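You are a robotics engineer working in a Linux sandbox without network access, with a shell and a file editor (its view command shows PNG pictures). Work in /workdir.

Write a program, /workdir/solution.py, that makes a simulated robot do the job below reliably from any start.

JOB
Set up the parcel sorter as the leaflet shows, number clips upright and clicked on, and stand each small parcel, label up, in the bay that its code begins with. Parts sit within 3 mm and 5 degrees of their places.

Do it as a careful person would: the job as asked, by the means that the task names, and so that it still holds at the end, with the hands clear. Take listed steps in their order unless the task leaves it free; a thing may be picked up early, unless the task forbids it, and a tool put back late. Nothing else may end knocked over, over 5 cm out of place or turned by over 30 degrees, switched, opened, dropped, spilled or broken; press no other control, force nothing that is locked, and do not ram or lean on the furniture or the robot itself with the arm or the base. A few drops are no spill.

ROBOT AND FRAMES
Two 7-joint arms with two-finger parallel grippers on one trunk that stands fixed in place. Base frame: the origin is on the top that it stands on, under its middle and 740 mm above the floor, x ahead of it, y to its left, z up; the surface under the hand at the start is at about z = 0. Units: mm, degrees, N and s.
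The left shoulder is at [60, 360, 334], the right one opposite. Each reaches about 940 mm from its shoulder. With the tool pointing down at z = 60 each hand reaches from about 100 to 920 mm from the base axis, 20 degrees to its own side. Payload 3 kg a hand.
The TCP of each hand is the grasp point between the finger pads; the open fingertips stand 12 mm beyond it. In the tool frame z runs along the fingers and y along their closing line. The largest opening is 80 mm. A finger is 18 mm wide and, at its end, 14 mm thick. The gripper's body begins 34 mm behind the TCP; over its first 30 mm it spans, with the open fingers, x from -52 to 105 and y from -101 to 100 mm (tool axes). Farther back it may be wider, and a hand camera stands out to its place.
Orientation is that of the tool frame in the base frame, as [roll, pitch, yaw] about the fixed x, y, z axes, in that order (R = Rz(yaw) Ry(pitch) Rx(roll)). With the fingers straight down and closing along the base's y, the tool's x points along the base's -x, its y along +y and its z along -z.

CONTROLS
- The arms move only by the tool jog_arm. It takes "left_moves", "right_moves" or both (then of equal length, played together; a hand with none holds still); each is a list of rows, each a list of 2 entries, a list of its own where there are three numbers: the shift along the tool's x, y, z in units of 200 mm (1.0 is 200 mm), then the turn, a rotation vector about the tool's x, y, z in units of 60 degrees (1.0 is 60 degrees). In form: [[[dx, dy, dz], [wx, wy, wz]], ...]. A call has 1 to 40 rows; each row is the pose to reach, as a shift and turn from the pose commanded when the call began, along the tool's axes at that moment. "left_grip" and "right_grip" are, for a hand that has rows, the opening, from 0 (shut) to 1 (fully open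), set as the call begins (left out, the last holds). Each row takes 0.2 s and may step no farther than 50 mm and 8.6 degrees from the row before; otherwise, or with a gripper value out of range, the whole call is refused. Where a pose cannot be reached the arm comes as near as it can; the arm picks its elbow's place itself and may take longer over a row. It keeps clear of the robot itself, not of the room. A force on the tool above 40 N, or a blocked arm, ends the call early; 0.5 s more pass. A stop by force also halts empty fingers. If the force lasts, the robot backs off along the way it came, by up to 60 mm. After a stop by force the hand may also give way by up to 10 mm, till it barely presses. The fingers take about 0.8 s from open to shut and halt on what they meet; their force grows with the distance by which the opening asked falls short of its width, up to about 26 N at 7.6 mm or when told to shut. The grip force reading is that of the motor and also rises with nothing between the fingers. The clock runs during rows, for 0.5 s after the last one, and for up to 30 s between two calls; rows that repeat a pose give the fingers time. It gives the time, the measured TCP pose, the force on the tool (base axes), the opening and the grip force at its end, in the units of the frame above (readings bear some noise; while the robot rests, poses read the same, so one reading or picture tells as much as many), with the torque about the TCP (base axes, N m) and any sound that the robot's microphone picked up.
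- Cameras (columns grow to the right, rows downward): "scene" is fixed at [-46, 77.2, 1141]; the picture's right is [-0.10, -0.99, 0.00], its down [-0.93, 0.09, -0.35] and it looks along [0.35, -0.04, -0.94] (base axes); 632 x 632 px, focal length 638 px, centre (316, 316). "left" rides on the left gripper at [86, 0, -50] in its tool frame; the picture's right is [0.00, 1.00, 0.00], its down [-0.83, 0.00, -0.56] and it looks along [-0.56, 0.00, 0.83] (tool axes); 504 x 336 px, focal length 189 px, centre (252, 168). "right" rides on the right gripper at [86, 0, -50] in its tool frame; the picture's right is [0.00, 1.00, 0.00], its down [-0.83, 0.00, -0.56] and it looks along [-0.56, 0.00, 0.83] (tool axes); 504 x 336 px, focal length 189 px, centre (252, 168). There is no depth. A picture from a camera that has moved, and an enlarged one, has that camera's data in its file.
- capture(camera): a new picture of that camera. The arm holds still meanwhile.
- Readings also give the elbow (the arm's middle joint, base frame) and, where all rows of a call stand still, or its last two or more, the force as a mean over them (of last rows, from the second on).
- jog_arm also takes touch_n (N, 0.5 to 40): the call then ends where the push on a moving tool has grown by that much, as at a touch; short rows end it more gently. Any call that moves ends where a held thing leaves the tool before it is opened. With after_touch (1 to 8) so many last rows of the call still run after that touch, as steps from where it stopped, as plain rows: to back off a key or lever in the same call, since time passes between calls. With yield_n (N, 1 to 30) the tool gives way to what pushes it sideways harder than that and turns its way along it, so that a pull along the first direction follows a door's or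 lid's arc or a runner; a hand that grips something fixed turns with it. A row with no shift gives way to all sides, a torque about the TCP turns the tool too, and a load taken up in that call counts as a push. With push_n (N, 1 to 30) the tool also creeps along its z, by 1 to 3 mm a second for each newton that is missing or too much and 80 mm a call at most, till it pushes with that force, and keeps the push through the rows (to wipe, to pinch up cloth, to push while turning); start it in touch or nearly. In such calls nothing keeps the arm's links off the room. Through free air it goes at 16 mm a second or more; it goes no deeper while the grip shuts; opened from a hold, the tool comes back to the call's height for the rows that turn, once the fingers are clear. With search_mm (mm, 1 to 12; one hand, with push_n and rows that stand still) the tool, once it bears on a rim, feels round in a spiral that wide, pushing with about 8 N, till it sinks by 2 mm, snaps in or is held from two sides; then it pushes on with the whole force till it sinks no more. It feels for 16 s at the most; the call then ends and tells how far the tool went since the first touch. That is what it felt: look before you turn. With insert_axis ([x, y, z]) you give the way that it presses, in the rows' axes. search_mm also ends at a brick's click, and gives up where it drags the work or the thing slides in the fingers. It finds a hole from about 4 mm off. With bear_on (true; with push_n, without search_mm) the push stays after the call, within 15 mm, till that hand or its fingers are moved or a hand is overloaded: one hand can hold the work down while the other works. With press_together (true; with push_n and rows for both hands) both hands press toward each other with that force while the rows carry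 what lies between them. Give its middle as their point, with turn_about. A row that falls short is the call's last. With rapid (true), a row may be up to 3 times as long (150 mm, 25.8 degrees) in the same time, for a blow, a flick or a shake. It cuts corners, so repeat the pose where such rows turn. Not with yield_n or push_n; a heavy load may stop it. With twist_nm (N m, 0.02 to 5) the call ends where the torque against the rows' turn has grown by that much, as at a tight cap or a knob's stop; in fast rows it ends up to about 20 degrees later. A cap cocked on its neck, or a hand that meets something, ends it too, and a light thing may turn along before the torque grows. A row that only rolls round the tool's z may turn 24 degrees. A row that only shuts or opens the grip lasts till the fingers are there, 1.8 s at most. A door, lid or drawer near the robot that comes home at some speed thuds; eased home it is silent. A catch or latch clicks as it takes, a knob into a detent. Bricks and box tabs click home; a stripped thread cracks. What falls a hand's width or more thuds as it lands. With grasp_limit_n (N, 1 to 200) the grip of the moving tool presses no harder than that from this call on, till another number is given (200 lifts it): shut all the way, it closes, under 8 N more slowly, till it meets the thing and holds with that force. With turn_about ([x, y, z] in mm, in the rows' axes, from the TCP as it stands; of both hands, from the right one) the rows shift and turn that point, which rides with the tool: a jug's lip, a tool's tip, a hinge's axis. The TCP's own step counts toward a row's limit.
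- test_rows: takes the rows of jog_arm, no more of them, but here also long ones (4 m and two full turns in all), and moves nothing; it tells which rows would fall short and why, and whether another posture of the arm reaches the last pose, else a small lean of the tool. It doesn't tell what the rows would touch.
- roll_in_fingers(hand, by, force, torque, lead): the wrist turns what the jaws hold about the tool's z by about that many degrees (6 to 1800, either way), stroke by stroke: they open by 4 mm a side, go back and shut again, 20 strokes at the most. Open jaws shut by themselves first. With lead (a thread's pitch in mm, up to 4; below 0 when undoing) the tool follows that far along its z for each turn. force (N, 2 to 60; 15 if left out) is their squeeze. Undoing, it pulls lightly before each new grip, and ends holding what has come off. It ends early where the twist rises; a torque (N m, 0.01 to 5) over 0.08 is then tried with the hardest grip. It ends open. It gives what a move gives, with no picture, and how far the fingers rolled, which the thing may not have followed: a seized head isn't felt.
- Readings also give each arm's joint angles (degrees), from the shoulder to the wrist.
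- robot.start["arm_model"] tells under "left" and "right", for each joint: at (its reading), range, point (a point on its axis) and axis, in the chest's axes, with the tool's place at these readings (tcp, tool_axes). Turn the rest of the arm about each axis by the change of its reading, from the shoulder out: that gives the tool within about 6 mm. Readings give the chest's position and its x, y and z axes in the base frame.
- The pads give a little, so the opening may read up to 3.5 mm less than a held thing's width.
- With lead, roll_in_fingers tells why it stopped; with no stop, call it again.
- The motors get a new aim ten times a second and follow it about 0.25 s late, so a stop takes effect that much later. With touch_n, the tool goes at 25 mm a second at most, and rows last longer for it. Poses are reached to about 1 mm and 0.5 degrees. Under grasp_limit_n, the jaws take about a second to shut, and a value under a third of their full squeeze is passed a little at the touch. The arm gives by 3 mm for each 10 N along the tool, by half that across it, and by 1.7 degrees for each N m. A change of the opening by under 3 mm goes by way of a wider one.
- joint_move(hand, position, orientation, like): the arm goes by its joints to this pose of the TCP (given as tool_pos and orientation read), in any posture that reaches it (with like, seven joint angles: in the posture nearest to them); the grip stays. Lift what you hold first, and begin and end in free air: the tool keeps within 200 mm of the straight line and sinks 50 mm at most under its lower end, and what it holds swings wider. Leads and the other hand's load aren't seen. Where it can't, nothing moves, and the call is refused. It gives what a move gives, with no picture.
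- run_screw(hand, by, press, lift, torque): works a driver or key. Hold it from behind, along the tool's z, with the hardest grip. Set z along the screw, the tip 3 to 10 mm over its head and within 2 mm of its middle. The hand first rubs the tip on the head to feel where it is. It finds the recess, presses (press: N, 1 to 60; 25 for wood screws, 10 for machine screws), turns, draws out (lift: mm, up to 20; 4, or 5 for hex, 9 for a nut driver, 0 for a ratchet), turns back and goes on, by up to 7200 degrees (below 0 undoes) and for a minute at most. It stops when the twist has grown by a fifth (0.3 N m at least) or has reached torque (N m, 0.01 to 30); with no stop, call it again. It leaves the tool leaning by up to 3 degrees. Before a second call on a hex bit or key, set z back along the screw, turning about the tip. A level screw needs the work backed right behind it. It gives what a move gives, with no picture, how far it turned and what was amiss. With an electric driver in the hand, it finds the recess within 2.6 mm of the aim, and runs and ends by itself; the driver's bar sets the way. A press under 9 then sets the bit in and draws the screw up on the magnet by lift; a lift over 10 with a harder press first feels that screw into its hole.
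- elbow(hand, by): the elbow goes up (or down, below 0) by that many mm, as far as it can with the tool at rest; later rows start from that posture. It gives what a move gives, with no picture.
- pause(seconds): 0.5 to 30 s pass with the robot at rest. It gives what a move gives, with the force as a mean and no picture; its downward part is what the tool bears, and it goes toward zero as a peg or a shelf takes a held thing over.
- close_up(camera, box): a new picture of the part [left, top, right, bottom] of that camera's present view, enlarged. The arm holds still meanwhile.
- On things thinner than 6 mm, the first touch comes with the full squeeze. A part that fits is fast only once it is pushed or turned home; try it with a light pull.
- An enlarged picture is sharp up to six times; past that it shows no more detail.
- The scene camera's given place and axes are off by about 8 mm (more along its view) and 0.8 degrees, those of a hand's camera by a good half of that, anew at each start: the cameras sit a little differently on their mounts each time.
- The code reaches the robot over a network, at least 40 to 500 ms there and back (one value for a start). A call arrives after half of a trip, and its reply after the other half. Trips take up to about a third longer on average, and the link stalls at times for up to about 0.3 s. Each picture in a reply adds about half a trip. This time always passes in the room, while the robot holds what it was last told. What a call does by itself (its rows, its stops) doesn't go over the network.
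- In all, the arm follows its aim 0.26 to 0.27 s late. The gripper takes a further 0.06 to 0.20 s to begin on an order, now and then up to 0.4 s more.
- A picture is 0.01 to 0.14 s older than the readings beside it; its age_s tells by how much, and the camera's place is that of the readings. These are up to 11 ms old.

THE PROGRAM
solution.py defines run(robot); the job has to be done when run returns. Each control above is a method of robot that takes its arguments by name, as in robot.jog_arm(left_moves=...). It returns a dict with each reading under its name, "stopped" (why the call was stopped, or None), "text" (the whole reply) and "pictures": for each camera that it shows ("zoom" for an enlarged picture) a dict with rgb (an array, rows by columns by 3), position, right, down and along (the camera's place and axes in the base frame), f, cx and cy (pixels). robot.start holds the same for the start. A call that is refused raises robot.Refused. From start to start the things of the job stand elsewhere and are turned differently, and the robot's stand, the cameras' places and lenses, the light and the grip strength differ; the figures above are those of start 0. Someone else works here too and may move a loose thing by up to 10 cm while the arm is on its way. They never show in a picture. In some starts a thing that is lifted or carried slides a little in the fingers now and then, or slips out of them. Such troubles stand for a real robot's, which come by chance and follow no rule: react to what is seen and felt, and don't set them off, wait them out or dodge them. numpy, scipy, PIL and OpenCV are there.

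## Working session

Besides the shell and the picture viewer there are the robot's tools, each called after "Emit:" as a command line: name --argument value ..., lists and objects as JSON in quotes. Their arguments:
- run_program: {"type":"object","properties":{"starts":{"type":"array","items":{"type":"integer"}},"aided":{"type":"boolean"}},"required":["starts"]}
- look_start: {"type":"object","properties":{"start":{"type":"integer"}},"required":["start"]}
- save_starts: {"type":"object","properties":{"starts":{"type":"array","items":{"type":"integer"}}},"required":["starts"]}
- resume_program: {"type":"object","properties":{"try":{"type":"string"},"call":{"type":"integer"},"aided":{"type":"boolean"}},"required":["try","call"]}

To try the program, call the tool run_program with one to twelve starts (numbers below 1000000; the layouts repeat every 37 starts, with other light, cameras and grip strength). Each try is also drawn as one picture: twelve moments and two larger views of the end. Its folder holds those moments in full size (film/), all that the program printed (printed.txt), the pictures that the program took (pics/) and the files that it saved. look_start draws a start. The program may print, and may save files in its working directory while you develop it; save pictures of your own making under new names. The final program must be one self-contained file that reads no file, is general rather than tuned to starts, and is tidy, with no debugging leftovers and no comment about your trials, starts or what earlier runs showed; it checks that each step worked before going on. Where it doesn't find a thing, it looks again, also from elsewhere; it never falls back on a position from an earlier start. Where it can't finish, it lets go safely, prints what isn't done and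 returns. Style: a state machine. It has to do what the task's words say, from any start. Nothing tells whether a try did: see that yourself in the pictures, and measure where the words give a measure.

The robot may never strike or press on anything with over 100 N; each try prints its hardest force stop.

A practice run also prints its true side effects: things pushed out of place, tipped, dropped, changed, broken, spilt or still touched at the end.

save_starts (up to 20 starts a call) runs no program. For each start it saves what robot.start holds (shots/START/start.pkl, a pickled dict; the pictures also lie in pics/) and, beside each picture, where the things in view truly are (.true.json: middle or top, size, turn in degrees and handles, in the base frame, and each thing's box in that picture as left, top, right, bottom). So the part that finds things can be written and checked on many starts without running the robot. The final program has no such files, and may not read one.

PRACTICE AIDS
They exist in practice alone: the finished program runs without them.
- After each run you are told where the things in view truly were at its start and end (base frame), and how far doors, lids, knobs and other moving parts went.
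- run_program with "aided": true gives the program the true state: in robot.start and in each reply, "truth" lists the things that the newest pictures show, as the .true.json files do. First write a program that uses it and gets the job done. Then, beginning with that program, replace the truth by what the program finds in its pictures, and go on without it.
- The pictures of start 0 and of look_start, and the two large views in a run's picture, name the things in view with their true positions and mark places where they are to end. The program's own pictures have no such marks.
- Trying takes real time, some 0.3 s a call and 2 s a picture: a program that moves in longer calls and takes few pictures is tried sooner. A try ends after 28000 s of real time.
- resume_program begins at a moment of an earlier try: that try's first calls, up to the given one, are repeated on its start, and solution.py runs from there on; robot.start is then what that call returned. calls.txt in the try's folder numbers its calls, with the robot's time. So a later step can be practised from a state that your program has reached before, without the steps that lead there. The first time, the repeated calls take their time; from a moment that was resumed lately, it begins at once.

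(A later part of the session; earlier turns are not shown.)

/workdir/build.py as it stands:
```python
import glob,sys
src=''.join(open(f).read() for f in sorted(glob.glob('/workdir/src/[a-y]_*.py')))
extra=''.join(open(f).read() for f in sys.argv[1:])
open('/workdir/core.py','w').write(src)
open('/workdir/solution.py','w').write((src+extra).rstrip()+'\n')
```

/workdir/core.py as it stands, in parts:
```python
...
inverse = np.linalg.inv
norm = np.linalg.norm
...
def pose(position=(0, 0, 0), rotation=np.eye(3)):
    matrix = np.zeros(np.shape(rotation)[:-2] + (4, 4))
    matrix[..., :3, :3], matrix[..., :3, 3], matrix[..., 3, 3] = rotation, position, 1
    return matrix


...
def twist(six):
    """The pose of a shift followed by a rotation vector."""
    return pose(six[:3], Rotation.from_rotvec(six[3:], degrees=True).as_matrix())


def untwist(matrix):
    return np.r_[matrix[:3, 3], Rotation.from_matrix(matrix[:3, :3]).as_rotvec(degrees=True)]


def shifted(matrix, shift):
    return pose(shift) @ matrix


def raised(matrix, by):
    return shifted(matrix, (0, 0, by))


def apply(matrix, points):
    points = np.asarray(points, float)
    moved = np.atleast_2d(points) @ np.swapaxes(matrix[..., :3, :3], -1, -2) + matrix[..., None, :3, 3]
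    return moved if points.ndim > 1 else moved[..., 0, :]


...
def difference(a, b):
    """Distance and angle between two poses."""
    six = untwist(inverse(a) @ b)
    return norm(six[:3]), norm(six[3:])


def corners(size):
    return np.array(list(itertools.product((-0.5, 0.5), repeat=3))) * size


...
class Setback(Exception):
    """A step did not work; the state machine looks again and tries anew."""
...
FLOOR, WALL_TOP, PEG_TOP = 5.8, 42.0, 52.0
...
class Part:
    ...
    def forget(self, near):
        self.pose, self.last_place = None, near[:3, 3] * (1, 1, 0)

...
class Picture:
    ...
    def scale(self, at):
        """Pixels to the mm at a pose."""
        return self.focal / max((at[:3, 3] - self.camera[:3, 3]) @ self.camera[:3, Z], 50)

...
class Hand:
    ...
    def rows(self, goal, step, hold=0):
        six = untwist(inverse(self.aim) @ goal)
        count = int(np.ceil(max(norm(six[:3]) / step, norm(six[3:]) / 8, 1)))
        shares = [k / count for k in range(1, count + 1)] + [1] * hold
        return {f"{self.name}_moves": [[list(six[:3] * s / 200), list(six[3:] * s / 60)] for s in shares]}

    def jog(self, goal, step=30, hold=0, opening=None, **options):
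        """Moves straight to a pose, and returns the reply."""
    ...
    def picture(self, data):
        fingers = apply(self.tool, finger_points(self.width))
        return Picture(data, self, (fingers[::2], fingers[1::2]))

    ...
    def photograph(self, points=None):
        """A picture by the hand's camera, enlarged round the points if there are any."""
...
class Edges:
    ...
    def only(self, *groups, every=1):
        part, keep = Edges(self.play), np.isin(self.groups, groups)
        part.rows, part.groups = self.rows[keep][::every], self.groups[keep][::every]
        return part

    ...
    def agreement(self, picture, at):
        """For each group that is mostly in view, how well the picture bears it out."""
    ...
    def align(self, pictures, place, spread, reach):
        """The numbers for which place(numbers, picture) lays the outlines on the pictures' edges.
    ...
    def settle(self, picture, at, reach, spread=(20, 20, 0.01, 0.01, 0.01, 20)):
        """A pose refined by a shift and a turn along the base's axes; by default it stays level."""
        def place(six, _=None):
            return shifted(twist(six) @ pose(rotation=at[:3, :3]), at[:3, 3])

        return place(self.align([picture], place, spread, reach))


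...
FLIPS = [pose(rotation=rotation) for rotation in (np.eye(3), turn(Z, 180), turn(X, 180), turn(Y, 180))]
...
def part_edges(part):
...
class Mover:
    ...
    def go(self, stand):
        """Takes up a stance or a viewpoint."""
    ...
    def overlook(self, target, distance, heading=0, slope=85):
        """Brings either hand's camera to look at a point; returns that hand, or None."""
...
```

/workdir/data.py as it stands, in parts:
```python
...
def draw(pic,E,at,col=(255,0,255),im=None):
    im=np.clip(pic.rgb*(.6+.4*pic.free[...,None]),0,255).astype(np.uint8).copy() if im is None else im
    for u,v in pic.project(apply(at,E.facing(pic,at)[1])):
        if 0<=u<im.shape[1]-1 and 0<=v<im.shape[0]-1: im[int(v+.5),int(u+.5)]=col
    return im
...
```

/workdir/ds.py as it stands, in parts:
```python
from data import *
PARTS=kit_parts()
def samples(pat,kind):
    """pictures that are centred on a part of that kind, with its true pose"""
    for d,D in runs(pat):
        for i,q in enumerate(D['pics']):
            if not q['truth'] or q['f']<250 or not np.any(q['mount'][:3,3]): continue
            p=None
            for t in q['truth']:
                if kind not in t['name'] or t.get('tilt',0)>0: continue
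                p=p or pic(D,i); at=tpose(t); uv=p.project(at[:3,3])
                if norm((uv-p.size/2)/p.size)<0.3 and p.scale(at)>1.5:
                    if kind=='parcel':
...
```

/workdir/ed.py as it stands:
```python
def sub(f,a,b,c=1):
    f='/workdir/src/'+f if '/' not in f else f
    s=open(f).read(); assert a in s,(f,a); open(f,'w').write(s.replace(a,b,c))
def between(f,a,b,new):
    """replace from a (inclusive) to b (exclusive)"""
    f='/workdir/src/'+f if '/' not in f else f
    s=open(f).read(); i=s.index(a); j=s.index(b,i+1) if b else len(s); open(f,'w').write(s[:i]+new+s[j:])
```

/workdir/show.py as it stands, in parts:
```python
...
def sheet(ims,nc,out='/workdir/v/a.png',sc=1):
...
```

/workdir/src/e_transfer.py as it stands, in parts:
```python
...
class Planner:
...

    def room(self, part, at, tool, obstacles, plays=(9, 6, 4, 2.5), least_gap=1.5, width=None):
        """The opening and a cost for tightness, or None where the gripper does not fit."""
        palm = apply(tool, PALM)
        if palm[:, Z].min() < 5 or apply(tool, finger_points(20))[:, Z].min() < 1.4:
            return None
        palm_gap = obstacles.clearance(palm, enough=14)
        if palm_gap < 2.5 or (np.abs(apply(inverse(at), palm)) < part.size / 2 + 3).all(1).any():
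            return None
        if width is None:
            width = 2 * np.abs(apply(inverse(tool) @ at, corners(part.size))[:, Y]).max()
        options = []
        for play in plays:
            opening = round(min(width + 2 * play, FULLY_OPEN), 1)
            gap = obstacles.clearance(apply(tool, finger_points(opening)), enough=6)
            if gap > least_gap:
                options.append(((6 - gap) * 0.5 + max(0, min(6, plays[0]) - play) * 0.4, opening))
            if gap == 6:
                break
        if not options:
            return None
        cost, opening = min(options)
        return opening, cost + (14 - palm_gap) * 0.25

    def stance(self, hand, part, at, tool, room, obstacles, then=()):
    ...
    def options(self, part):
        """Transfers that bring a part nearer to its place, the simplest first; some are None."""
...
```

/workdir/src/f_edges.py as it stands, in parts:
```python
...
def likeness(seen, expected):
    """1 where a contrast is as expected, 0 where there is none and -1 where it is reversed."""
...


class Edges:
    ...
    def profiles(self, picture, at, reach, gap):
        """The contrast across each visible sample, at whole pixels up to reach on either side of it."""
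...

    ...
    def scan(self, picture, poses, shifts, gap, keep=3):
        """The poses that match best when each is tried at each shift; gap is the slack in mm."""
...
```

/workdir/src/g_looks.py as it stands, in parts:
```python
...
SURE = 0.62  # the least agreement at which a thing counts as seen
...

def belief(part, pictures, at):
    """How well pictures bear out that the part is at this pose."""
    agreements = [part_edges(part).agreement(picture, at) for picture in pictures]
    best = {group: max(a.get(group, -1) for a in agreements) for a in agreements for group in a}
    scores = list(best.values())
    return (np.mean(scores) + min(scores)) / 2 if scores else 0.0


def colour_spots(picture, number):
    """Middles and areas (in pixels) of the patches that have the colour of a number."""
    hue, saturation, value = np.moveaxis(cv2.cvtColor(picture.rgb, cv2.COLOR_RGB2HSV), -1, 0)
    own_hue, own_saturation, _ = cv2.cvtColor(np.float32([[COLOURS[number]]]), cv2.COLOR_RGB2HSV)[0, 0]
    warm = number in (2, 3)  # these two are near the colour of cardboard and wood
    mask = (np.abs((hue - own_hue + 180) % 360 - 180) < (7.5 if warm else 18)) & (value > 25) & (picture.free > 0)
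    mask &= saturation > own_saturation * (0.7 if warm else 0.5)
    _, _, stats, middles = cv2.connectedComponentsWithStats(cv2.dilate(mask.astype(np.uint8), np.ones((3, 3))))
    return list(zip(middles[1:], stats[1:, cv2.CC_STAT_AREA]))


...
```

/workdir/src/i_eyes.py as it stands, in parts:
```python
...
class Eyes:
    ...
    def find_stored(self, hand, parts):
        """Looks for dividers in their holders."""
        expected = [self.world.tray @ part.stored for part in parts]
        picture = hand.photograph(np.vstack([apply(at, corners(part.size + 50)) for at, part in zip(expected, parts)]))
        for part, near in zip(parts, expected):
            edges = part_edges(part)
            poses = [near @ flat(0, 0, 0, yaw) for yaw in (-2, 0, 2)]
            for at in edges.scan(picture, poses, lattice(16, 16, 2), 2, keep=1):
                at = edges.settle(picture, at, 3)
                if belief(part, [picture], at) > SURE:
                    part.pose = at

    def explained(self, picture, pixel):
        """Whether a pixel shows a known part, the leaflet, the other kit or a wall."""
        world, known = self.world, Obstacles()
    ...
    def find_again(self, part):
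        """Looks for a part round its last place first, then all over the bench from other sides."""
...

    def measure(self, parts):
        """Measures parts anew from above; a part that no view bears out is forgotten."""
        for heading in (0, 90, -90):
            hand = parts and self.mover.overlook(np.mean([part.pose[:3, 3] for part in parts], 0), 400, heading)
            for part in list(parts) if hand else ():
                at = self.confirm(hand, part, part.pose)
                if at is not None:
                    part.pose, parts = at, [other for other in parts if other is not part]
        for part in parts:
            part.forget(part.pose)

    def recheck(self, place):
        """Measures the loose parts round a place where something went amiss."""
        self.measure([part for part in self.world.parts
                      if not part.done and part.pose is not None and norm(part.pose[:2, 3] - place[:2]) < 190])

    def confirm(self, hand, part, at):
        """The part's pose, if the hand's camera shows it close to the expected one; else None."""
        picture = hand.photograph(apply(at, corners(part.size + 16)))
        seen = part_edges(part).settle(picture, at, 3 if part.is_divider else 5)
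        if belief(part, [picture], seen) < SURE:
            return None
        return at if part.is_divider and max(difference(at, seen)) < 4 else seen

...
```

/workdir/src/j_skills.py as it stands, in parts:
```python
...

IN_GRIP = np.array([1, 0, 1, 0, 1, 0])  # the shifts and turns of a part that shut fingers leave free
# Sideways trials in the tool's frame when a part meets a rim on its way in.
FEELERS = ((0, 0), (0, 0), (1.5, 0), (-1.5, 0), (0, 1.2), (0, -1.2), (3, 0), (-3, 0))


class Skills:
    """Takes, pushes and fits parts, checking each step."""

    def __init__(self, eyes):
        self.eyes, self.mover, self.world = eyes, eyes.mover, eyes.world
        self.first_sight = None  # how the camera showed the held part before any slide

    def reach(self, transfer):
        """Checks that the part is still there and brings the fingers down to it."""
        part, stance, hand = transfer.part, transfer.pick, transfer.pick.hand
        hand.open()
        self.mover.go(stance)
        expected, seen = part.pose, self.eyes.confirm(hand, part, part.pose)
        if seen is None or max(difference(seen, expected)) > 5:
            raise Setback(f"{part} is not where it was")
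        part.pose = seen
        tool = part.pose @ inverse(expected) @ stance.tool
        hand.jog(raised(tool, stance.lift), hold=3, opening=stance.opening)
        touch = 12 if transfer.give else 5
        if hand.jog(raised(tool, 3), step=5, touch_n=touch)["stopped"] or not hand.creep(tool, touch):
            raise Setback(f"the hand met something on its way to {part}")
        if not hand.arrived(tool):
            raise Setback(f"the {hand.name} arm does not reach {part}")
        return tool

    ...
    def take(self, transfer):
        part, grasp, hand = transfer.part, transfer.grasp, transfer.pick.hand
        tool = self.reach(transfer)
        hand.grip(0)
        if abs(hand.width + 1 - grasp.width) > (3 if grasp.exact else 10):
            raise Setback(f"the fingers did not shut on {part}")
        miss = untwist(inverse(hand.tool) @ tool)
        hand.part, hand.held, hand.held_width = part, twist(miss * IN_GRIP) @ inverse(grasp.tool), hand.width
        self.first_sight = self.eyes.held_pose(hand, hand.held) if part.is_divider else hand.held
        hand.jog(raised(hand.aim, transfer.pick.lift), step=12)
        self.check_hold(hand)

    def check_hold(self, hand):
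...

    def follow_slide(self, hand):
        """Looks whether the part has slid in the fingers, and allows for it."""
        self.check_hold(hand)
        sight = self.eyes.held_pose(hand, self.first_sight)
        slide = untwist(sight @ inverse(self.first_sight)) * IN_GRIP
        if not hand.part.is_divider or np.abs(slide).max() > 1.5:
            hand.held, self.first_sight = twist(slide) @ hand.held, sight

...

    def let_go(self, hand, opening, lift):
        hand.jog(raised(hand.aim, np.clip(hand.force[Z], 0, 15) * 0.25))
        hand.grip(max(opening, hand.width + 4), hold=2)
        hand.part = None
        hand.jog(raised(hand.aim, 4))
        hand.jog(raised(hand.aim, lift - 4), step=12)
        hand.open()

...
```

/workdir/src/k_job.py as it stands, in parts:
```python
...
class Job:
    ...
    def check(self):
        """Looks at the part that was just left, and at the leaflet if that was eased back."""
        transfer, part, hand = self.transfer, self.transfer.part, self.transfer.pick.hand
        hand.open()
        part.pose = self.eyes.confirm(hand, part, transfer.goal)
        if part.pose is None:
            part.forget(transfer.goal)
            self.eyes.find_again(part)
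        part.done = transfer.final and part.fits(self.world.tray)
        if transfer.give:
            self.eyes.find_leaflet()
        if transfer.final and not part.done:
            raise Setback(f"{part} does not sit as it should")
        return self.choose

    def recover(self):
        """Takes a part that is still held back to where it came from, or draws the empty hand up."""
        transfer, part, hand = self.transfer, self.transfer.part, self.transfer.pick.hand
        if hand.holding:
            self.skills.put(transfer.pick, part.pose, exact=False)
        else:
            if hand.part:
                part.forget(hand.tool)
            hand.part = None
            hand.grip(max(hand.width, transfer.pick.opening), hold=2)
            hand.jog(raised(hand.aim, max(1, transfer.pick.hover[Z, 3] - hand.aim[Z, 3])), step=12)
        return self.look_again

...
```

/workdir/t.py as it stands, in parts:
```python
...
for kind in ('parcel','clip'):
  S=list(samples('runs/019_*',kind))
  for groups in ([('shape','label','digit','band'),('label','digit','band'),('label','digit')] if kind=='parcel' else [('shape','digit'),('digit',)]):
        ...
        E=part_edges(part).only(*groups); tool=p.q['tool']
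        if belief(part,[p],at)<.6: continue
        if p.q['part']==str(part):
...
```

```bash
cd /workdir && grep -n "^plan parcel 4" runs/019_start138/trace.txt | cut -c1-200; n=$(grep -n "^plan parcel 4" runs/019_start138/trace.txt | sed -n 2p | cut -d: -f1); sed -n "$n,+22p" runs/019_start138/trace.txt | cut -c1-220; cat sim2.txt | tail -n +6
```

```text
946:plan parcel 4 -> T(parcel 4 right grasp P[-30.    0.   36.5][180.   0.   0.] cost 7.6 pick 5.2 open 72 put 2.4 open 62 goal P[274.6  58.6  39.8][  0.   0. -90.]) cpu0.9
1224:plan parcel 4 -> T(parcel 4 right grasp P[ 0.  0. 30.][180.   0.   0.] cost 4.6 pick 3.4 open 62 put 1.2 open 59 goal P[274.6  58.6  39.8][  0.   0. -90.]) cpu0.5
1239:plan parcel 4 -> T(parcel 4 left grasp P[ 6.  0. 30.][180.   0. 180.] cost 5.7 pick 4.2 open 62 put 1.5 open 57 goal P[274.6  58.6  39.8][  0.   0. -90.]) cpu1.2
1254:plan parcel 4 -> T(parcel 4 right grasp P[18.  0. 30.][180.   0.   0.] cost 6.1 pick 5.0 open 62 put 1.2 open 57 goal P[274.6  58.6  39.8][  0.   0. -90.]) cpu1.6
1383:plan parcel 4 -> T(parcel 4 right grasp P[18.  0. 30.][180.   0.   0.] cost 6.6 pick 5.2 open 62 put 1.4 open 57 goal P[274.6  58.6  39.8][  0.   0. -90.]) cpu1.7
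1398:plan parcel 4 -> T(parcel 4 right grasp P[ 6.  0. 34.][180.   0. 180.] cost 5.2 pick 2.9 open 59 put 2.4 open 57 goal P[274.6  58.6  39.8][  0.   0. -90.]) cpu1.2
1412:plan parcel 4 -> T(parcel 4 right grasp P[ 0.  0. 34.][180. -15.   0.] cost 5.2 pick 3.6 open 66 put 1.6 open 57 goal P[274.6  58.6  39.8][  0.   0. -90.]) cpu1.2
1503:plan parcel 4 -> T(parcel 4 right grasp P[ 0.  0. 34.][180. -15.   0.] cost 5.9 pick 4.4 open 59 put 1.6 open 57 goal P[274.6  58.6  39.8][  0.   0. -90.]) cpu1.8
plan parcel 4 -> T(parcel 4 right grasp P[ 0.  0. 30.][180.   0.   0.] cost 4.6 pick 3.4 open 62 put 1.2 open 59 goal P[274.6  58.6  39.8][  0.   0. -90.]) cpu0.5
  #846 t1545 joint l [212.8 626.1 491.4] w 79.7 F [-0.1 -0.1 -0.5]   
  #847 t1549 joint r [276.   61.  162.1] w 79.8 F [-0.7 -0.1  0. ]   
  #848 pic156 close_up
confirm right parcel 4 P[275.6  60.6  34. ][ -0.   -0.  -89.8] -> None cpu0.1
    truth small parcel [275.0, 61.0, 40.0] -90.0 0 err [ 0.6 -0.4 -6. ]
take SETBACK parcel 4 is not where it was
PRINT Setback: parcel 4 is not where it was.
  #849 t1550 jog_a r [276.   60.9 162.1] w 79.8 F [-0.6  0.5  0.3] {'right_grip': 0.9974999999999999}  
  #850 t1551 jog_a r [275.8  60.7 163.1] w 79.8 F [-0.4  0.9 -0.5]   
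  #851 t1554 joint r [298.3  61.4 360.3] w 79.8 F [-0.8 -0.9 -0.5]   
  #852 pic157 close_up
confirm right parcel 4 P[275.6  60.6  34. ][ -0.   -0.  -89.8] -> P[276.   59.7  34. ][ -0.   -0.  -89.4] cpu0.1
    truth small parcel [275.0, 61.0, 40.0] -90.0 0 err [ 1.  -1.3 -6. ]
measure  -> None cpu0.4
plan parcel 4 -> T(parcel 4 left grasp P[ 6.  0. 30.][180.   0. 180.] cost 5.7 pick 4.2 open 62 put 1.5 open 57 goal P[274.6  58.6  39.8][  0.   0. -90.]) cpu1.2
  #853 t1561 joint r [ 213.3 -625.2  491.2] w 79.8 F [-0.2 -0.2  0. ]   
  #854 t1565 joint l [276.1  53.9 161.6] w 79.7 F [-0.7 -1.3  0.7]   
  #855 pic158 close_up
confirm left parcel 4 P[276.   59.7  34. ][ -0.   -0.  -89.4] -> None cpu0.1
    truth small parcel [275.0, 61.0, 40.0] -90.0 0 err [ 1.  -1.3 -6. ]
take SETBACK parcel 4 is not where it was
PRINT Setback: parcel 4 is not where it was.
```

```bash
cd /workdir && grep -A1 -E "^confirm.*None" runs/019_start1*/trace.txt | grep -v "^--" | paste - - | sed 's/runs.019_start//g;s/trace.txt.//g;s/  */ /g' | cut -c1-220; cat sim2.txt | tail -n +6; ps aux | grep sim.py | head -3
```

```text
137/confirm left short divider 4 P[245.3 401.5 22. ][ 0. -0. 0.] -> None cpu0.1	137/ truth short divider [233.0, 402.0, 22.0] 0.0 0 err [12.3 -0.5 0. ]
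137/confirm right parcel 5 P[ 422.6 -281.1 29. ][ 0. 0. -45.1] -> None cpu0.1	137/ truth small parcel [423.0, -282.0, 29.0] -46.0 0 err [-0.4 0.9 0. ]
137/confirm right parcel 4 P[225.2 159.8 39.8][ 0. 0. -89.7] -> None cpu0.1	137/ truth small parcel [225.0, 160.0, 40.0] -90.0 0 err [ 0.2 -0.2 -0.2]
137/confirm right parcel 5 P[224.6 53.4 34.8][ 0. 0. -89.9] -> None cpu0.1	137/ truth small parcel [224.0, 53.0, 35.0] -90.0 0 err [ 0.6 0.4 -0.2]
137/confirm right parcel 4 P[225.4 159.4 39.8][ 0. -0. -89.4] -> None cpu0.1	137/ truth small parcel [225.0, 160.0, 40.0] -90.0 0 err [ 0.4 -0.6 -0.2]
137/confirm right parcel 5 P[225. 53.2 34.8][ 0. 0. -90.2] -> None cpu0.1	137/ truth small parcel [224.0, 53.0, 35.0] -90.0 0 err [ 1. 0.2 -0.2]
138/confirm right short divider 2 P[296.6 226.1 22. ][0. 0. 0.1] -> None cpu0.1	138/ truth short divider [296.0, 226.0, 22.0] 0.0 0 err [0.6 0.1 0. ]
138/confirm right parcel 1 P[ 431.8 -460.6 31. ][ 0. -0. -41.9] -> None cpu0.1	138/ truth small parcel [431.0, -461.0, 31.0] -42.0 0 err [0.8 0.4 0. ]
138/confirm left parcel 3 P[ 52.7 -172.4 27.5][ -0. 0. -24.8] -> None cpu0.1	138/ truth small parcel [48.0, -180.0, 28.0] -17.0 0 err [ 4.7 7.6 -0.5]
138/confirm right parcel 3 P[ 52.7 -172.4 27.5][ -0. 0. -24.8] -> None cpu0.1	138/ truth small parcel [48.0, -180.0, 28.0] -17.0 0 err [ 4.7 7.6 -0.5]
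138/confirm right parcel 3 P[ 52.7 -172.4 27.5][ -0. 0. -24.8] -> None cpu0.1	138/ truth small parcel [48.0, -180.0, 28.0] -17.0 0 err [ 4.7 7.6 -0.5]
138/confirm right parcel 3 P[ 52.7 -172.4 27.5][ -0. 0. -24.8] -> None cpu0.1	138/ truth small parcel [48.0, -180.0, 28.0] -17.0 0 err [ 4.7 7.6 -0.5]
138/confirm right parcel 4 P[275.3 59.5 39.8][ -0. -0. -89.5] -> None cpu0.1	138/ truth small parcel [275.0, 61.0, 40.0] -90.0 0 err [ 0.3 -1.5 -0.2]
138/confirm right parcel 5 P[275.7 -45.1 34.8][ -0. -0. -89.4] -> None cpu0.1	138/ truth small parcel [275.0, -45.0, 35.0] -90.0 0 err [ 0.7 -0.1 -0.2]
138/confirm right parcel 4 P[275.3 59.5 39.8][ -0. -0. -89.5] -> None cpu0.1	138/ truth small parcel [275.0, 61.0, 40.0] -90.0 0 err [ 0.3 -1.5 -0.2]
138/confirm right parcel 4 P[275.3 59.5 39.8][ -0. -0. -89.5] -> None cpu0.1	138/ truth small parcel [275.0, 61.0, 40.0] -90.0 0 err [ 0.3 -1.5 -0.2]
138/confirm right parcel 4 P[276.3 59.8 34. ][ -0. -0. -91.4] -> None cpu0.1	138/ truth small parcel [275.0, 61.0, 40.0] -90.0 0 err [ 1.3 -1.2 -6. ]
138/confirm right parcel 4 P[275.6 60.6 34. ][ -0. -0. -89.8] -> None cpu0.1	138/ truth small parcel [275.0, 61.0, 40.0] -90.0 0 err [ 0.6 -0.4 -6. ]
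138/confirm left parcel 4 P[276. 59.7 34. ][ -0. -0. -89.4] -> None cpu0.1	138/ truth small parcel [275.0, 61.0, 40.0] -90.0 0 err [ 1. -1.3 -6. ]
138/confirm right parcel 4 P[275.1 59.9 39.8][ 0. 0. -89.5] -> None cpu0.1	138/ truth small parcel [275.0, 61.0, 40.0] -90.0 0 err [ 0.1 -1.1 -0.2]
138/confirm right parcel 5 P[275.4 -45.5 34.8][ -0. -0. -89.4] -> None cpu0.1	138/ truth small parcel [275.0, -45.0, 35.0] -90.0 0 err [ 0.4 -0.5 -0.2]
138/confirm right parcel 4 P[275.1 59.9 39.8][ 0. 0. -89.5] -> None cpu0.0	138/ truth small parcel [275.0, 61.0, 40.0] -90.0 0 err [ 0.1 -1.1 -0.2]
138/confirm right parcel 4 P[275.1 59.9 39.8][ 0. 0. -89.5] -> None cpu0.1	138/ truth small parcel [275.0, 61.0, 40.0] -90.0 0 err [ 0.1 -1.1 -0.2]
138/confirm right parcel 4 P[272.6 60.4 34. ][ -0. -0. -93.8] -> None cpu0.1	138/ truth small parcel [272.0, 61.0, 40.0] -91.0 0 err [ 0.6 -0.6 -6. ]
138/confirm right parcel 4 P[273.9 60.2 39.8][ 0. -0. -89.8] -> None cpu0.1	138/ truth small parcel [274.0, 61.0, 40.0] -90.0 0 err [-0.1 -0.8 -0.2]
138/confirm right parcel 5 P[275.6 -45.5 34.8][ 0. -0. -89.3] -> None cpu0.1	138/ truth small parcel [275.0, -45.0, 35.0] -90.0 0 err [ 0.6 -0.5 -0.2]
138/confirm right parcel 4 P[273.9 60.2 39.8][ 0. -0. -89.8] -> None cpu0.1	138/ truth small parcel [274.0, 61.0, 40.0] -90.0 0 err [-0.1 -0.8 -0.2]
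138/confirm right parcel 4 P[273.9 60.2 39.8][ 0. -0. -89.8] -> None cpu0.1	138/ truth small parcel [274.0, 61.0, 40.0] -90.0 0 err [-0.1 -0.8 -0.2]
139/confirm right parcel 6 P[ 210.8 -432. 38. ][ 0. 0. -156.7] -> None cpu0.1	139/ truth small parcel [128.0, -466.0, 38.0] -155.0 0 err [82.8 34. 0. ]
139/confirm right parcel 6 P[ 227.3 -418. 38. ][ -0. 0. -154.7] -> None cpu0.1	139/ truth small parcel [218.0, -414.0, 38.0] -143.0 0 err [ 9.3 -4. 0. ]
139/confirm left parcel 2 P[ 347.6 -137.9 41.8][ -0. -0. -86.7] -> None cpu0.1	139/ truth small parcel [348.0, -138.0, 42.0] -86.0 0 err [-0.4 0.1 -0.2]
139/confirm left parcel 2 P[ 347.5 -145. 41.8][ 0. -0. -90.] -> None cpu0.1	139/ truth small parcel [347.0, -147.0, 42.0] -90.0 0 err [ 0.5 2. -0.2]
139/confirm left parcel 2 P[ 346.6 -146.9 36. ][ -0. 0. -90.1] -> None cpu0.1	139/ truth small parcel [347.0, -147.0, 42.0] -90.0 0 err [-0.4 0.1 -6. ]
139/confirm left parcel 2 P[ 348.1 -147.1 36. ][ -0. -0. -90.7] -> None cpu0.1	139/ truth small parcel [347.0, -147.0, 42.0] -90.0 0 err [ 1.1 -0.1 -6. ]
139/confirm right parcel 4 P[273.6 -41.4 39.8][ -0. -0. -90.] -> None cpu0.1	139/ truth small parcel [274.0, -41.0, 40.0] -90.0 0 err [-0.4 -0.4 -0.2]
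139/confirm right parcel 4 P[274.4 -41.2 39.8][ 0. -0. -90.2] -> None cpu0.0	139/ truth small parcel [273.0, -41.0, 40.0] -90.0 0 err [ 1.4 -0.2 -0.2]
140/confirm left short divider 4 P[295.7 400.6 22. ][-0. 0. 0.1] -> None cpu0.1	140/ truth short divider [296.0, 402.0, 22.0] 0.0 0 err [-0.3 -1.4 -0. ]
140/confirm left short divider 3 P[293. 362.6 22. ][-0. -0. -0.1] -> None cpu0.1	140/ truth short divider [293.0, 363.0, 22.0] 0.0 0 err [-0. -0.4 -0. ]
140/confirm left parcel 4 P[274.5 160.2 39.8][ 0. -0. -90.] -> None cpu0.1	140/ truth small parcel [274.0, 161.0, 40.0] -91.0 0 err [ 0.5 -0.8 -0.2]
140/confirm left parcel 5 P[274.9 55.3 34.8][ -0. -0. -89.6] -> None cpu0.1	140/ truth small parcel [274.0, 56.0, 35.0] -90.0 0 err [ 0.9 -0.7 -0.2]
140/confirm right parcel 5 P[274.9 55.3 34.8][ -0. -0. -89.6] -> None cpu0.1	140/ truth small parcel [274.0, 56.0, 35.0] -90.0 0 err [ 0.9 -0.7 -0.2]
140/confirm right parcel 5 P[274.9 55.3 34.8][ -0. -0. -89.6] -> None cpu0.0	140/ truth small parcel [274.0, 56.0, 35.0] -90.0 0 err [ 0.9 -0.7 -0.2]
140/confirm left parcel 2 P[350. 56.2 41.8][ -0. -0. -89.2] -> None cpu0.1	140/ truth small parcel [350.0, 58.0, 42.0] -89.0 0 err [ 0. -1.8 -0.2]
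140/confirm left parcel 5 P[275.4 55.5 29. ][ -0. -0. -90.2] -> None cpu0.1	140/ truth small parcel [274.0, 56.0, 35.0] -90.0 0 err [ 1.4 -0.5 -6. ]
agent     5098  0.0  0.0   7696  3188 ?        S    23:30   0:00 timeout 3000 python sim.py
```

```bash
cd /workdir && sed -i 's/if belief(part,\[p\],at)<.6: continue/pass/' t.py && cat > t2.py <<'E'
from ds import *
from show import sheet
for kind in ('parcel','clip'):
    S=list(samples('runs/019_*',kind)); G={}; bad=[]
    for d,i,p,part,at in S:
        E=part_edges(part); F=E.only('label','digit','band') if kind=='parcel' else E
        if p.q['part'] not in('None',str(part)): continue
        s=F.settle(p,at,5); a=E.agreement(p,s); tag='tray' if at[2,3]>part.size[2]/2+3 else 'table'
        for g,v in a.items(): G.setdefault((tag,g),[]).append(v)
        if min(a.get('digit',1),a.get('label',1))<.7: bad.append(cv2.putText(draw(p,E,s),'%s %d %s'%(d[-3:],i,' '.join('%s%.1f'%(g[0],v) for g,v in a.items())),(3,20),0,.6,(255,255,0),2))
        for o in PARTS:
            if o.kind==kind and o is not part and np.random.rand()<.3:
                Eo=part_edges(o); so=(Eo.only('label','digit','band') if kind=='parcel' else Eo).settle(p,shifted(at,(0,0,(o.size[2]-part.size[2])/2*0)),5)
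                for g,v in Eo.agreement(p,so).items(): G.setdefault(('wrongno',g),[]).append(v)
        so=F.settle(p,at@FLIPS[1],5)
        for g,v in E.agreement(p,so).items(): G.setdefault(('flip',g),[]).append(v)
    for k in sorted(G): print(kind,k[0],k[1],len(G[k]),np.percentile(G[k],(0,1,5,50,95,99,100)))
    print(len(bad))
    if kind=='parcel': B=bad[:6]
    else: B+=bad[::max(1,len(bad)//6)][:6]
sheet(B,4,sc=.8)
E
python t2.py
```

```text
parcel flip band 271 [-0.    0.01  0.03  0.11  0.19  0.4   0.41]
parcel flip digit 269 [0.23 0.28 0.34 0.59 0.81 0.82 0.88]
parcel flip label 271 [0.22 0.31 0.41 0.54 0.66 0.7  0.83]
parcel flip shape 271 [0.26 0.35 0.39 0.61 0.88 0.92 0.97]
parcel table band 81 [0.41 0.42 0.75 0.98 1.   1.   1.  ]
parcel table digit 80 [0.96 0.97 0.99 1.   1.   1.   1.  ]
parcel table label 83 [0.7  0.72 0.8  0.98 1.   1.   1.  ]
parcel table shape 83 [0.57 0.63 0.7  0.86 0.96 0.97 0.97]
parcel tray band 187 [0.21 0.22 0.46 0.98 1.   1.   1.  ]
parcel tray digit 188 [0.94 0.96 0.99 1.   1.   1.   1.  ]
parcel tray label 188 [0.27 0.28 0.45 0.98 1.   1.   1.  ]
parcel tray shape 188 [0.33 0.36 0.43 0.62 0.77 0.89 0.96]
parcel wrongno band 385 [-0.15 -0.1  -0.04  0.09  0.77  0.87  0.91]
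parcel wrongno digit 385 [0.14 0.25 0.49 0.77 0.94 0.96 0.98]
parcel wrongno label 391 [0.17 0.31 0.44 0.94 1.   1.   1.  ]
parcel wrongno shape 391 [0.09 0.12 0.24 0.52 0.85 0.91 0.94]
25
clip flip digit 222 [0.15 0.18 0.23 0.75 0.91 0.92 0.96]
clip flip shape 221 [0.28 0.51 0.62 0.93 0.99 0.99 0.99]
clip table digit 106 [0.12 0.32 0.91 0.99 1.   1.   1.  ]
clip table shape 106 [0.29 0.79 0.86 0.95 0.99 0.99 0.99]
clip tray digit 116 [0.83 0.85 0.89 0.99 1.   1.   1.  ]
clip tray shape 115 [0.54 0.55 0.61 0.89 0.96 0.97 0.97]
clip wrongno digit 320 [0.   0.01 0.04 0.25 0.77 0.8  0.84]
clip wrongno shape 320 [-0.66 -0.27 -0.11  0.15  0.88  0.91  0.93]
4
```

View /workdir/v/a.png

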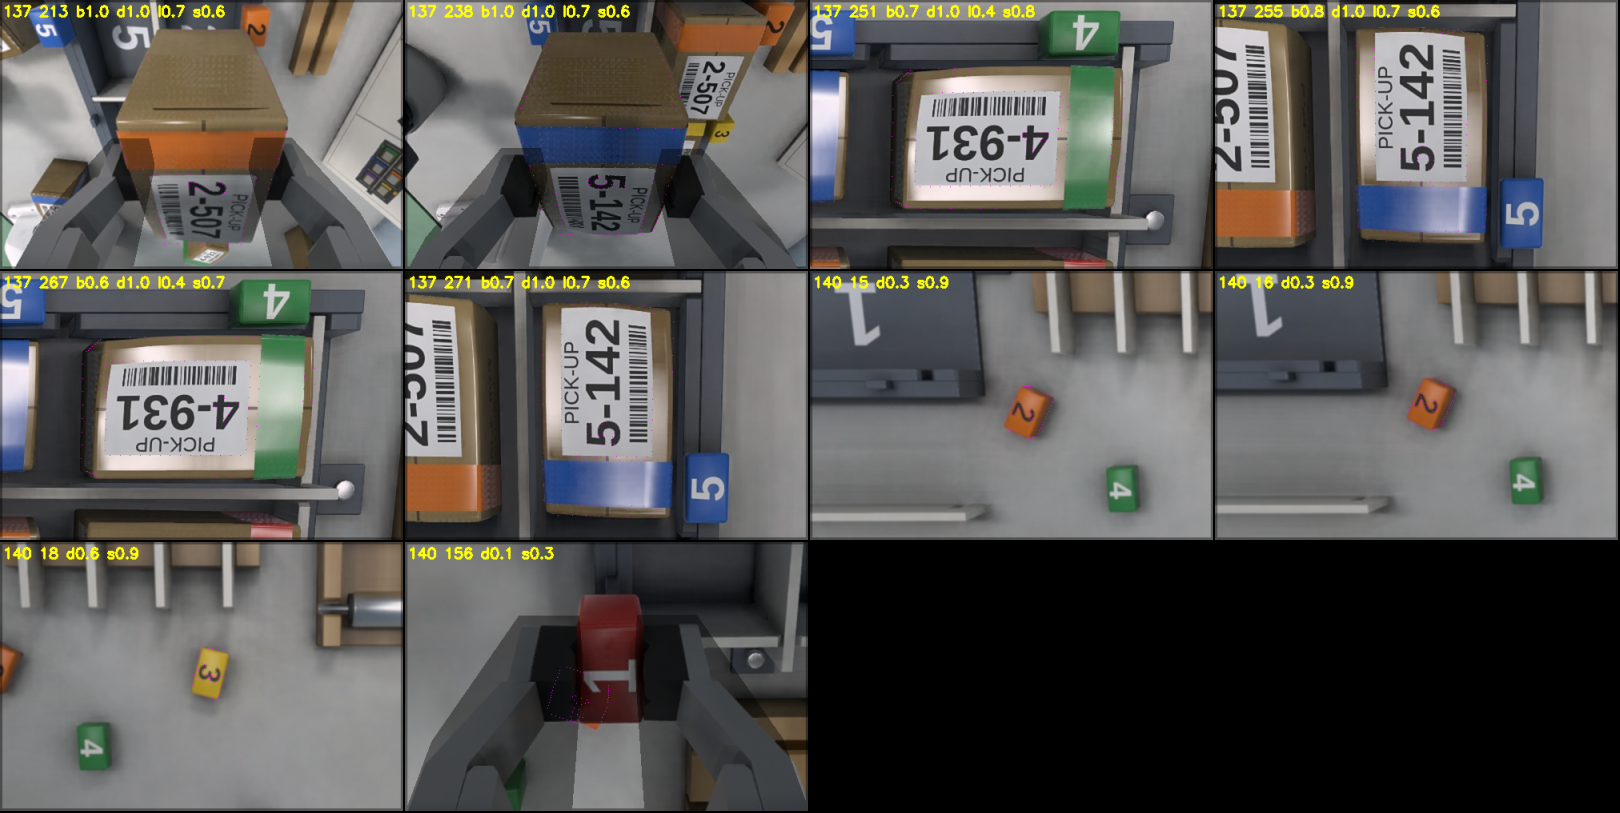

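```bash
cd /workdir && cat > t.py <<'E'
from ed import *
between('f_edges.py','''    def agreement(''','''    def scan(''','''    def agreement(self, picture, at):
        """For each group that is mostly in view, how well the picture bears it out."""
        play, fine, gap = (int(np.clip(round(mm * picture.scale(at)), 1, 8)) for mm in (self.play, 0.5, 0.8))
        index, _, _, seen = self.profiles(picture, at, play, gap)
        scores = likeness(seen, self.rows[index, 4:])
        groups, facing = self.groups[index], self.groups[self.facing(picture, at)[0]]
        scores = np.where(groups == "digit", scores[:, play - fine:play + fine + 1].max(1), scores.max(1))
        return {group: scores[groups == group].mean() for group in np.unique(groups)
                if (groups == group).sum() > 0.3 * (facing == group).sum()}

''')
E
python t.py; python build.py; python t2.py | grep -E "digit|clip.*shape"; cat sim2.txt | tail -n +6
```

```text
parcel flip digit 269 [-0.13 -0.08 -0.05  0.2   0.73  0.76  0.77]
parcel table digit 80 [0.96 0.98 0.99 1.   1.   1.   1.  ]
parcel tray digit 188 [0.65 0.92 1.   1.   1.   1.   1.  ]
parcel wrongno digit 425 [-0.05  0.03  0.09  0.43  0.82  0.92  0.94]
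clip flip digit 222 [0.12 0.14 0.17 0.65 0.8  0.87 0.91]
clip flip shape 221 [0.28 0.48 0.63 0.89 0.98 0.99 0.99]
clip table digit 106 [0.12 0.32 0.66 0.99 1.   1.   1.  ]
clip table shape 106 [0.29 0.76 0.84 0.91 0.98 0.99 0.99]
clip tray digit 116 [0.84 0.86 0.89 0.99 1.   1.   1.  ]
clip tray shape 115 [0.57 0.59 0.61 0.87 0.96 0.97 0.97]
clip wrongno digit 338 [-0.    0.    0.02  0.2   0.74  0.79  0.99]
clip wrongno shape 339 [-0.35 -0.2  -0.06  0.14  0.86  0.9   0.99]
5 [201s] C3(421,-124)~>(440,-40) r3+0; C5(427,-366)~>(480,120) r4+0; C5(480,120) l6+6; P3(86,-563) r9+2; P4(397,-683) r5+6; P5(326,-575)>(520,-20) r2+0; P6(30,-705) r7+3
6 [120s] L0(465,55) r3+0 g12; C3(414,112)~>(380,-300) l7+0; P1(221,-458)push>(301,-382) r3+3; P3(212,-238) l10+1; P6(56,-172)push>(25,-190) l6+6; P6(25,-190)>(500,-280) r14+0
7 [62s] FAIL C2(187,264); C3(422,81)~>(160,-80) l5+3; C4(584,366)>(460,160) l3+1; P3(190,-271)push>(207,-301) l3+3; FAIL P3(207,-301)
8 [30s] L0(465,105) r4+0 g12; P6(203,-338)>(380,-220) r14+0
9 [87s] C3(141,245)~>(500,-280) r11+0; C4(413,436)>(460,40) l1+1; P6(181,-264)push>(136,-163) l3+3
10 [48s] C3(430,153)~>(500,420) l5+0; C5(99,192)~>(440,340) r7+1; P5(148,-183)>(520,-240) l6+0
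11 [19s] L0(465,55) r3+0 g12; C3(112,106)~>(160,-80) r7+5; P6(215,-432)>(380,-280) r12+0
```

```bash
cd /workdir && cat > t.py <<'E'
from ed import *
between('g_looks.py','def belief(','def colour_spots','''def belief(part, pictures, at):
    """How well pictures bear out that the part is at this pose."""
    agreements = [part_edges(part).agreement(picture, at) for picture in pictures]
    best = {group: max(a.get(group, -1) for a in agreements) for a in agreements for group in a}
    scores = list(best.values()) or [0.0]
    if part.kind == "parcel" and "digit" in best:  # glare on a parcel's top can wipe out all but the print
        return (2 * best["digit"] + np.mean(scores)) / 3 - 0.15
    return (np.mean(scores) + min(scores)) / 2


def marks(part):
    """The outlines that tell most exactly where an upright part is; parcels are dented and bulge."""
    return part_edges(part).only(*{"parcel": ("label", "digit", "band"), "clip": ("shape", "digit")}.get(part.kind, ["rim"]))


''')
between('i_eyes.py','    def measure(','    def recheck','''    def measure(self, parts):
        """Measures parts anew from above; a part that no view bears out is forgotten."""
        missed = []
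        for heading in (0, 90, -90):
            hand = parts and self.mover.overlook(np.mean([part.pose[:3, 3] for part in parts], 0), 400, heading)
            if hand:
                parts = missed = [part for part in parts if not self.confirm(hand, part)]
        for part in missed:
            part.forget(part.pose)

''')
between('i_eyes.py','    def confirm(',None,'''    def confirm(self, hand, part):
        """Tells whether the hand's camera shows the part close to its pose, and refines that."""
        picture = hand.photograph(apply(part.pose, corners(part.size + 16)))
        seen = marks(part).settle(picture, part.pose, 5)
        if part.is_divider:  # its slots hold it more exactly than its rim shows it
            return (marks(part).agreement(picture, seen).get("rim", 0) > SURE
                    and np.abs(untwist(inverse(part.pose) @ seen)[[1, 5]]).max() < 5)
        sure = belief(part, [picture], seen) > SURE
        part.pose = seen if sure else part.pose
        return sure

    def held_pose(self, hand, expected):
        """Where the picture shows the held part in the tool's frame. A divider is edge-on, and shows nothing."""
        part, tool = hand.part, hand.tool
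        if part.is_divider:
            return expected
        picture = hand.photograph(apply(tool @ expected, corners(part.size + 24)))
        for reach in (4, 10):
            def place(six, _=None):
                return tool @ twist(six) @ expected

            at = place(marks(part).align([picture], place, (reach, 0.7, reach, 1, 2 * reach, 1), reach))
            if belief(part, [picture], at) > SURE:
                return inverse(tool) @ at
        return expected


''')
sub('i_eyes.py','''                if belief(part, [picture], at) > SURE:
                    part.pose = at
''','''                if belief(part, [picture], at) > SURE:
                    along, across, *_, askew = untwist(inverse(near) @ at)
                    in_slot = abs(across) < 6 and abs(askew) < 3
                    part.pose = near @ pose((along * (abs(along) > 1.5), 0, 0)) if in_slot else at
''')
between('j_skills.py','IN_GRIP =','class Skills','''IN_GRIP = np.array([1, 0, 1, 0, 1, 0])  # the shifts and turns of a part that shut fingers leave free
# Sideways trials in the tool's frame when a part meets a rim on its way in.
FEELERS = ((0, 0), (1.5, 0), (-1.5, 0), (0, 1.2), (0, -1.2), (3, 0), (-3, 0))
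SLOT_DEPTH, PEG_HEIGHT = WALL_TOP - FLOOR, PEG_TOP - WALL_TOP


''')
sub('j_skills.py','''        expected, seen = part.pose, self.eyes.confirm(hand, part, part.pose)
        if seen is None or max(difference(seen, expected)) > 5:
            raise Setback(f"{part} is not where it was")
        part.pose = seen
''','''        expected = part.pose
        if not self.eyes.confirm(hand, part) or max(difference(part.pose, expected)) > 5:
            raise Setback(f"{part} is not where it was")
''')
sub('j_skills.py','''self.eyes.held_pose(hand, hand.held) if part.is_divider else hand.held
''','''self.eyes.held_pose(hand, hand.held)
        if difference(self.first_sight, hand.held)[0] > 3:
            hand.held = self.first_sight
''')
between('j_skills.py','''        if not hand.part.is_divider or''','    def let_go','''        if np.abs(slide).max() > 1.5:
            hand.held, self.first_sight = twist(slide) @ hand.held, sight

    def put(self, stance, goal, final):
        """Carries the held part to the goal and leaves it there."""
        hand, part = stance.hand, stance.hand.part
        self.mover.go(stance)
        fit = self.stand if not final or part.kind == "parcel" else self.slot_in if part.is_divider else self.click_on
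        feeler = 0
        for _ in range(len(FEELERS) + 2 if final else 3):
            self.follow_slide(hand)
            tool = goal @ inverse(hand.held) @ pose((*FEELERS[feeler % len(FEELERS)], 0))
            if fit(hand, tool):
                self.let_go(hand, stance.opening, stance.lift)
                part.pose = goal
                return
            feeler += not self.feel_end(hand)
            hand.jog(raised(hand.aim, 10))
        raise Setback(f"{part} does not go into its place")

    def approach(self, hand, tool, height):
        """Brings the held part to a height over its place, unless it touches something first."""
        level = max(hand.aim[Z, 3] - tool[Z, 3], height)
        hand.jog(raised(tool, level))
        if level > height + 1:
            hand.jog(raised(tool, height), step=5, touch_n=3)
        self.check_hold(hand)

    def sink(self, hand, bottom, push, tilt=np.inf):
        """Goes down in short steps, giving way sideways. Tells whether the part bore on something on the way."""
        while hand.aim[Z, 3] > bottom:
            sideways = hand.force * (1, 1, 0)
            hand.jog(shifted(hand.aim, 0.15 * sideways * (norm(sideways) > 2.5) - (0, 0, 2.5)), hold=2)
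            self.check_hold(hand)
            if hand.force[Z] > push or abs(hand.moment @ hand.tool[:3, Y]) > tilt:
                return True
        return False

    def stand(self, hand, tool):
        """Stands the held part on the table or the tray's floor, afresh if it comes down off its mark."""
        loose = hand.part.is_divider  # it has to be pressed level, and may have slid in the fingers unseen
        self.approach(hand, tool, 14 if loose else 5)
        for again in range(4):
            if again:
                hand.jog(raised(tool, 2))
            self.sink(hand, tool[Z, 3] - 12, 7 if loose else 2.5)
            miss = hand.tool[:3, 3] - tool[:3, 3]
            if miss[Z] > 3 or norm(miss[:2]) < 0.8 or loose:
                break
        return miss[Z] < (8.5 if loose else 3)

    def slot_in(self, hand, tool):
        """Lowers a divider into its slots, with a light touch where its ends enter them."""
        self.approach(hand, tool, SLOT_DEPTH + 6)
        if not self.sink(hand, tool[Z, 3] + SLOT_DEPTH - 7, 4, tilt=160):
            self.sink(hand, tool[Z, 3] - 12, 8)
        return hand.tool[Z, 3] < tool[Z, 3] + 9

    def feel_end(self, hand):
        """If one end of a short divider bears on a wall, that end is farther out than was thought."""
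        force = hand.force
        bearing = hand.tool[:3, 3] + np.cross(force, hand.moment) / max(force @ force, 1)
        along = apply(inverse(hand.tool @ hand.held), bearing)[X]
        caught = hand.part.kind == "short divider" and abs(along) > 30
        if caught:
            hand.held = hand.held @ pose((1.6 * np.sign(along), 0, 0))
        return caught

    def click_on(self, hand, tool):
        """Presses a clip on its peg, and tells whether it was heard to snap home."""
        self.approach(hand, tool, PEG_HEIGHT + 5)
        if self.sink(hand, tool[Z, 3] + PEG_HEIGHT - 2, 9) and hand.tool[Z, 3] > tool[Z, 3] + PEG_HEIGHT - 1.5:
            return False
        heard, seat = "", raised(hand.aim, tool[Z, 3] - hand.aim[Z, 3])
        for height in (4.5, 1.5, -2.5):
            reply = hand.jog(raised(seat, height), step=1.5, touch_n=20)
            heard += str(reply.get("heard"))
            if reply["stopped"]:
                break
        return "snap" in heard

''')
sub('e_transfer.py','plays=(9, 6, 4, 2.5), least_gap=1.5','plays=(9, 6, 4, 2.5, 1.5), least_gap=0.3')
sub('e_transfer.py','''                options.append(((6 - gap) * 0.5 + max(0, min(6, plays[0]) - play) * 0.4, opening))''','''                tightness = (6 - gap) * 0.5 + max(0, min(6, plays[0]) - play) * 0.4
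                options.append((tightness + 3 * max(0, least_gap + 1.2 - min(gap, play)), opening))''')
sub('k_job.py','''        part.pose = self.eyes.confirm(hand, part, transfer.goal)
        if part.pose is None:
            part.forget(transfer.goal)
            self.eyes.find_again(part)
''','''        if not self.eyes.confirm(hand, part):
            self.eyes.measure([part])
''')
sub('k_job.py','''            self.skills.put(transfer.pick, part.pose, exact=False)
''','''            self.skills.put(transfer.pick, part.pose, final=False)
            if part.is_divider:
                part.forget(part.pose)
''')
E
python t.py; python build.py; grep -n -A12 "^plan clip 1" runs/019_start139/trace.txt | head -0; n=$(grep -n "^plan clip 1" runs/019_start139/trace.txt | head -1 | cut -d: -f1); sed -n "$((n+12)),+12p" runs/019_start139/trace.txt | cut -c1-150; cat sim2.txt | tail -n +13; cat why.py
```

```text
take T(clip 1 right grasp P[0.  0.  8.5][180.   0.   0.] cost 3.5 pick 3.4 open 29 put 0.0 open 25 goal P[388. -13.  52.][  0.  -0. -90.]) -> None cpu
  #521 t618 joint r [388.  -12.7 104.9] w 16.4 F [-0.1 -0.4  0.7]   
  #522 pic101 close_up
held_pose right P[-0.2  0.   8. ][180.   0.   0.] -> P[0.3 0.1 7.8][-179.7    0.6   -0.4] cpu0.1
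    truth number clip [388.0, -13.0, 97.0] -90.0 0 err [-0.1  0.   0.1] TRUE slide [ 0.5 -0.  -0.1] seen [ 0.3  0.2 -0.2  0.3  0.6 -0.4]
  #523 t621 jog_a r [388.8 -13.3  76.7] w 16.4 F [ 0.1  1.1 -0.8] {'touch_n': 6}  
  #524 t622 jog_a r [388.2 -12.   73.1] w 16.4 F [ 0.8 -0.3 -0.9] {'touch_n': 6}  
  #525 t623 jog_a r [388.5 -13.1  69.2] w 16.4 F [-0.4  0.2  0. ] {'touch_n': 6}  
  #526 t624 jog_a r [388.3 -12.8  65.2] w 16.4 F [-0.4  0.4 -0.6] {'touch_n': 20}  
  #527 t625 jog_a r [388.1 -12.7  61.4] w 16.4 F [-0.8  0.3  0.4] {'touch_n': 20}  
  #528 t626 jog_a r [388.  -12.2  60.4] w 16.4 F [-1.8 -1.6  8.3] {'touch_n': 20}  snap
  #529 t627 jog_a r [388.  -12.2  60.4] w 16.4 F [-1.4 -1.6  2.7]   
  #530 t629 jog_a r [388.  -12.4  59.2] w 24.8 F [-0.6  1.2  0.2] {'right_grip': 0.3125}  
12 [108s] C3(87,199)~>(160,120) r9+3; C5(416,236)~>(460,220) l6+1 g12; C5(460,220) r3+0 g12; P3(107,-131)>(520,-280) l6+1
13 [127s] C4(412,-156)~>(520,280) r7+0; C5(120,93)~>(160,140) r7+1; P3(152,-567) r5+4; P4(243,-420)push>(208,-416) r1+1; P4(208,-416)push>(173,-411) r1+1; P4(173,-411)push>(178,-377) r2+2; P4(178,-377)push>(164,-486) r11+11; P4(164,-486)>(520,240) r8+1
from sim import *
import collections
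def why(k,i):
    job=mkjob(k); W=job.world; P=job.planner; N=P.navigator; part=W.parts[i]
    for p in W.parts:
        if p.step<part.step: p.pose=p.places(W.tray)[0]
    O=W.obstacles([part]); c=collections.Counter(); best={}
    print(k,part,part.pose[:2,3].round(),'tray',(inverse(W.tray)@part.pose)[:2,3].round(),'leaf',(inverse(W.leaflet)@part.pose)[:2,3].round(),'yaw',round(yaw_of(part.pose)))
    for g in grasps(part,part.pose):
        tool=part.pose@g.tip@g.tool
        if not P.room(part,part.pose,tool,O,False):
            palm=apply(tool,PALM); w=2*np.abs(apply(inverse(tool)@part.pose,corners(part.size))[:,Y]).max()
            if palm[:,2].min()<5 or apply(tool,finger_points(20))[:,Z].min()<1.4: continue
            a,b=O.clearance(palm)-2.5,O.clearance(apply(tool,finger_points(w+5)))-1.5
            c['palm' if a<b else 'finger']+=1
            if min(a,b)>best.get('room',(-99,))[0]: best['room']=(round(min(a,b),1),round(a,1),round(b,1),round(g.cost,1),g.width)
            continue
        for h in job.hands:
            arm=h.arm; Q,s=arm.postures(tool)
            if not len(Q) or not len(arm.postures(raised(tool,48))[0]): c[h.name,'noik']+=1; continue
            S=arm.spheres(Q); links=S[:,arm.LINKS]; idle=N.other(h)
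            a=sphere_gap(S[:,arm.TRUNK],S[:,arm.DISTAL]); b=O.clearance(links[...,:3],links[...,3]); d=np.max([sphere_gap(S,idle.arm.parked_spheres(k)) for k in PARK_HEADINGS],0)
            m=np.minimum(np.minimum(a-12,b-8),d-30); j=m.argmax()
            c[h.name,'ok' if m[j]>0 else ['self','bench','other'][np.argmin([a[j]-12,b[j]-8,d[j]-30])]]+=1
            if m[j]>best.get(h.name,(-999,))[0]: best[h.name]=(m[j].round(),'self/bench/other',a[j].round(),b[j].round(),d[j].round(),Q[j].round(),tool[:3,2])
    print('  ',dict(c))
    for k in best: print('   ',k,*best[k])
if __name__=='__main__':
    for a in sys.argv[1:]:
        k,n=a.split(':'); why(int(k),{'C':4,'P':10,'S':-1,'L':4}[n[0]]+int(n[1]))
```

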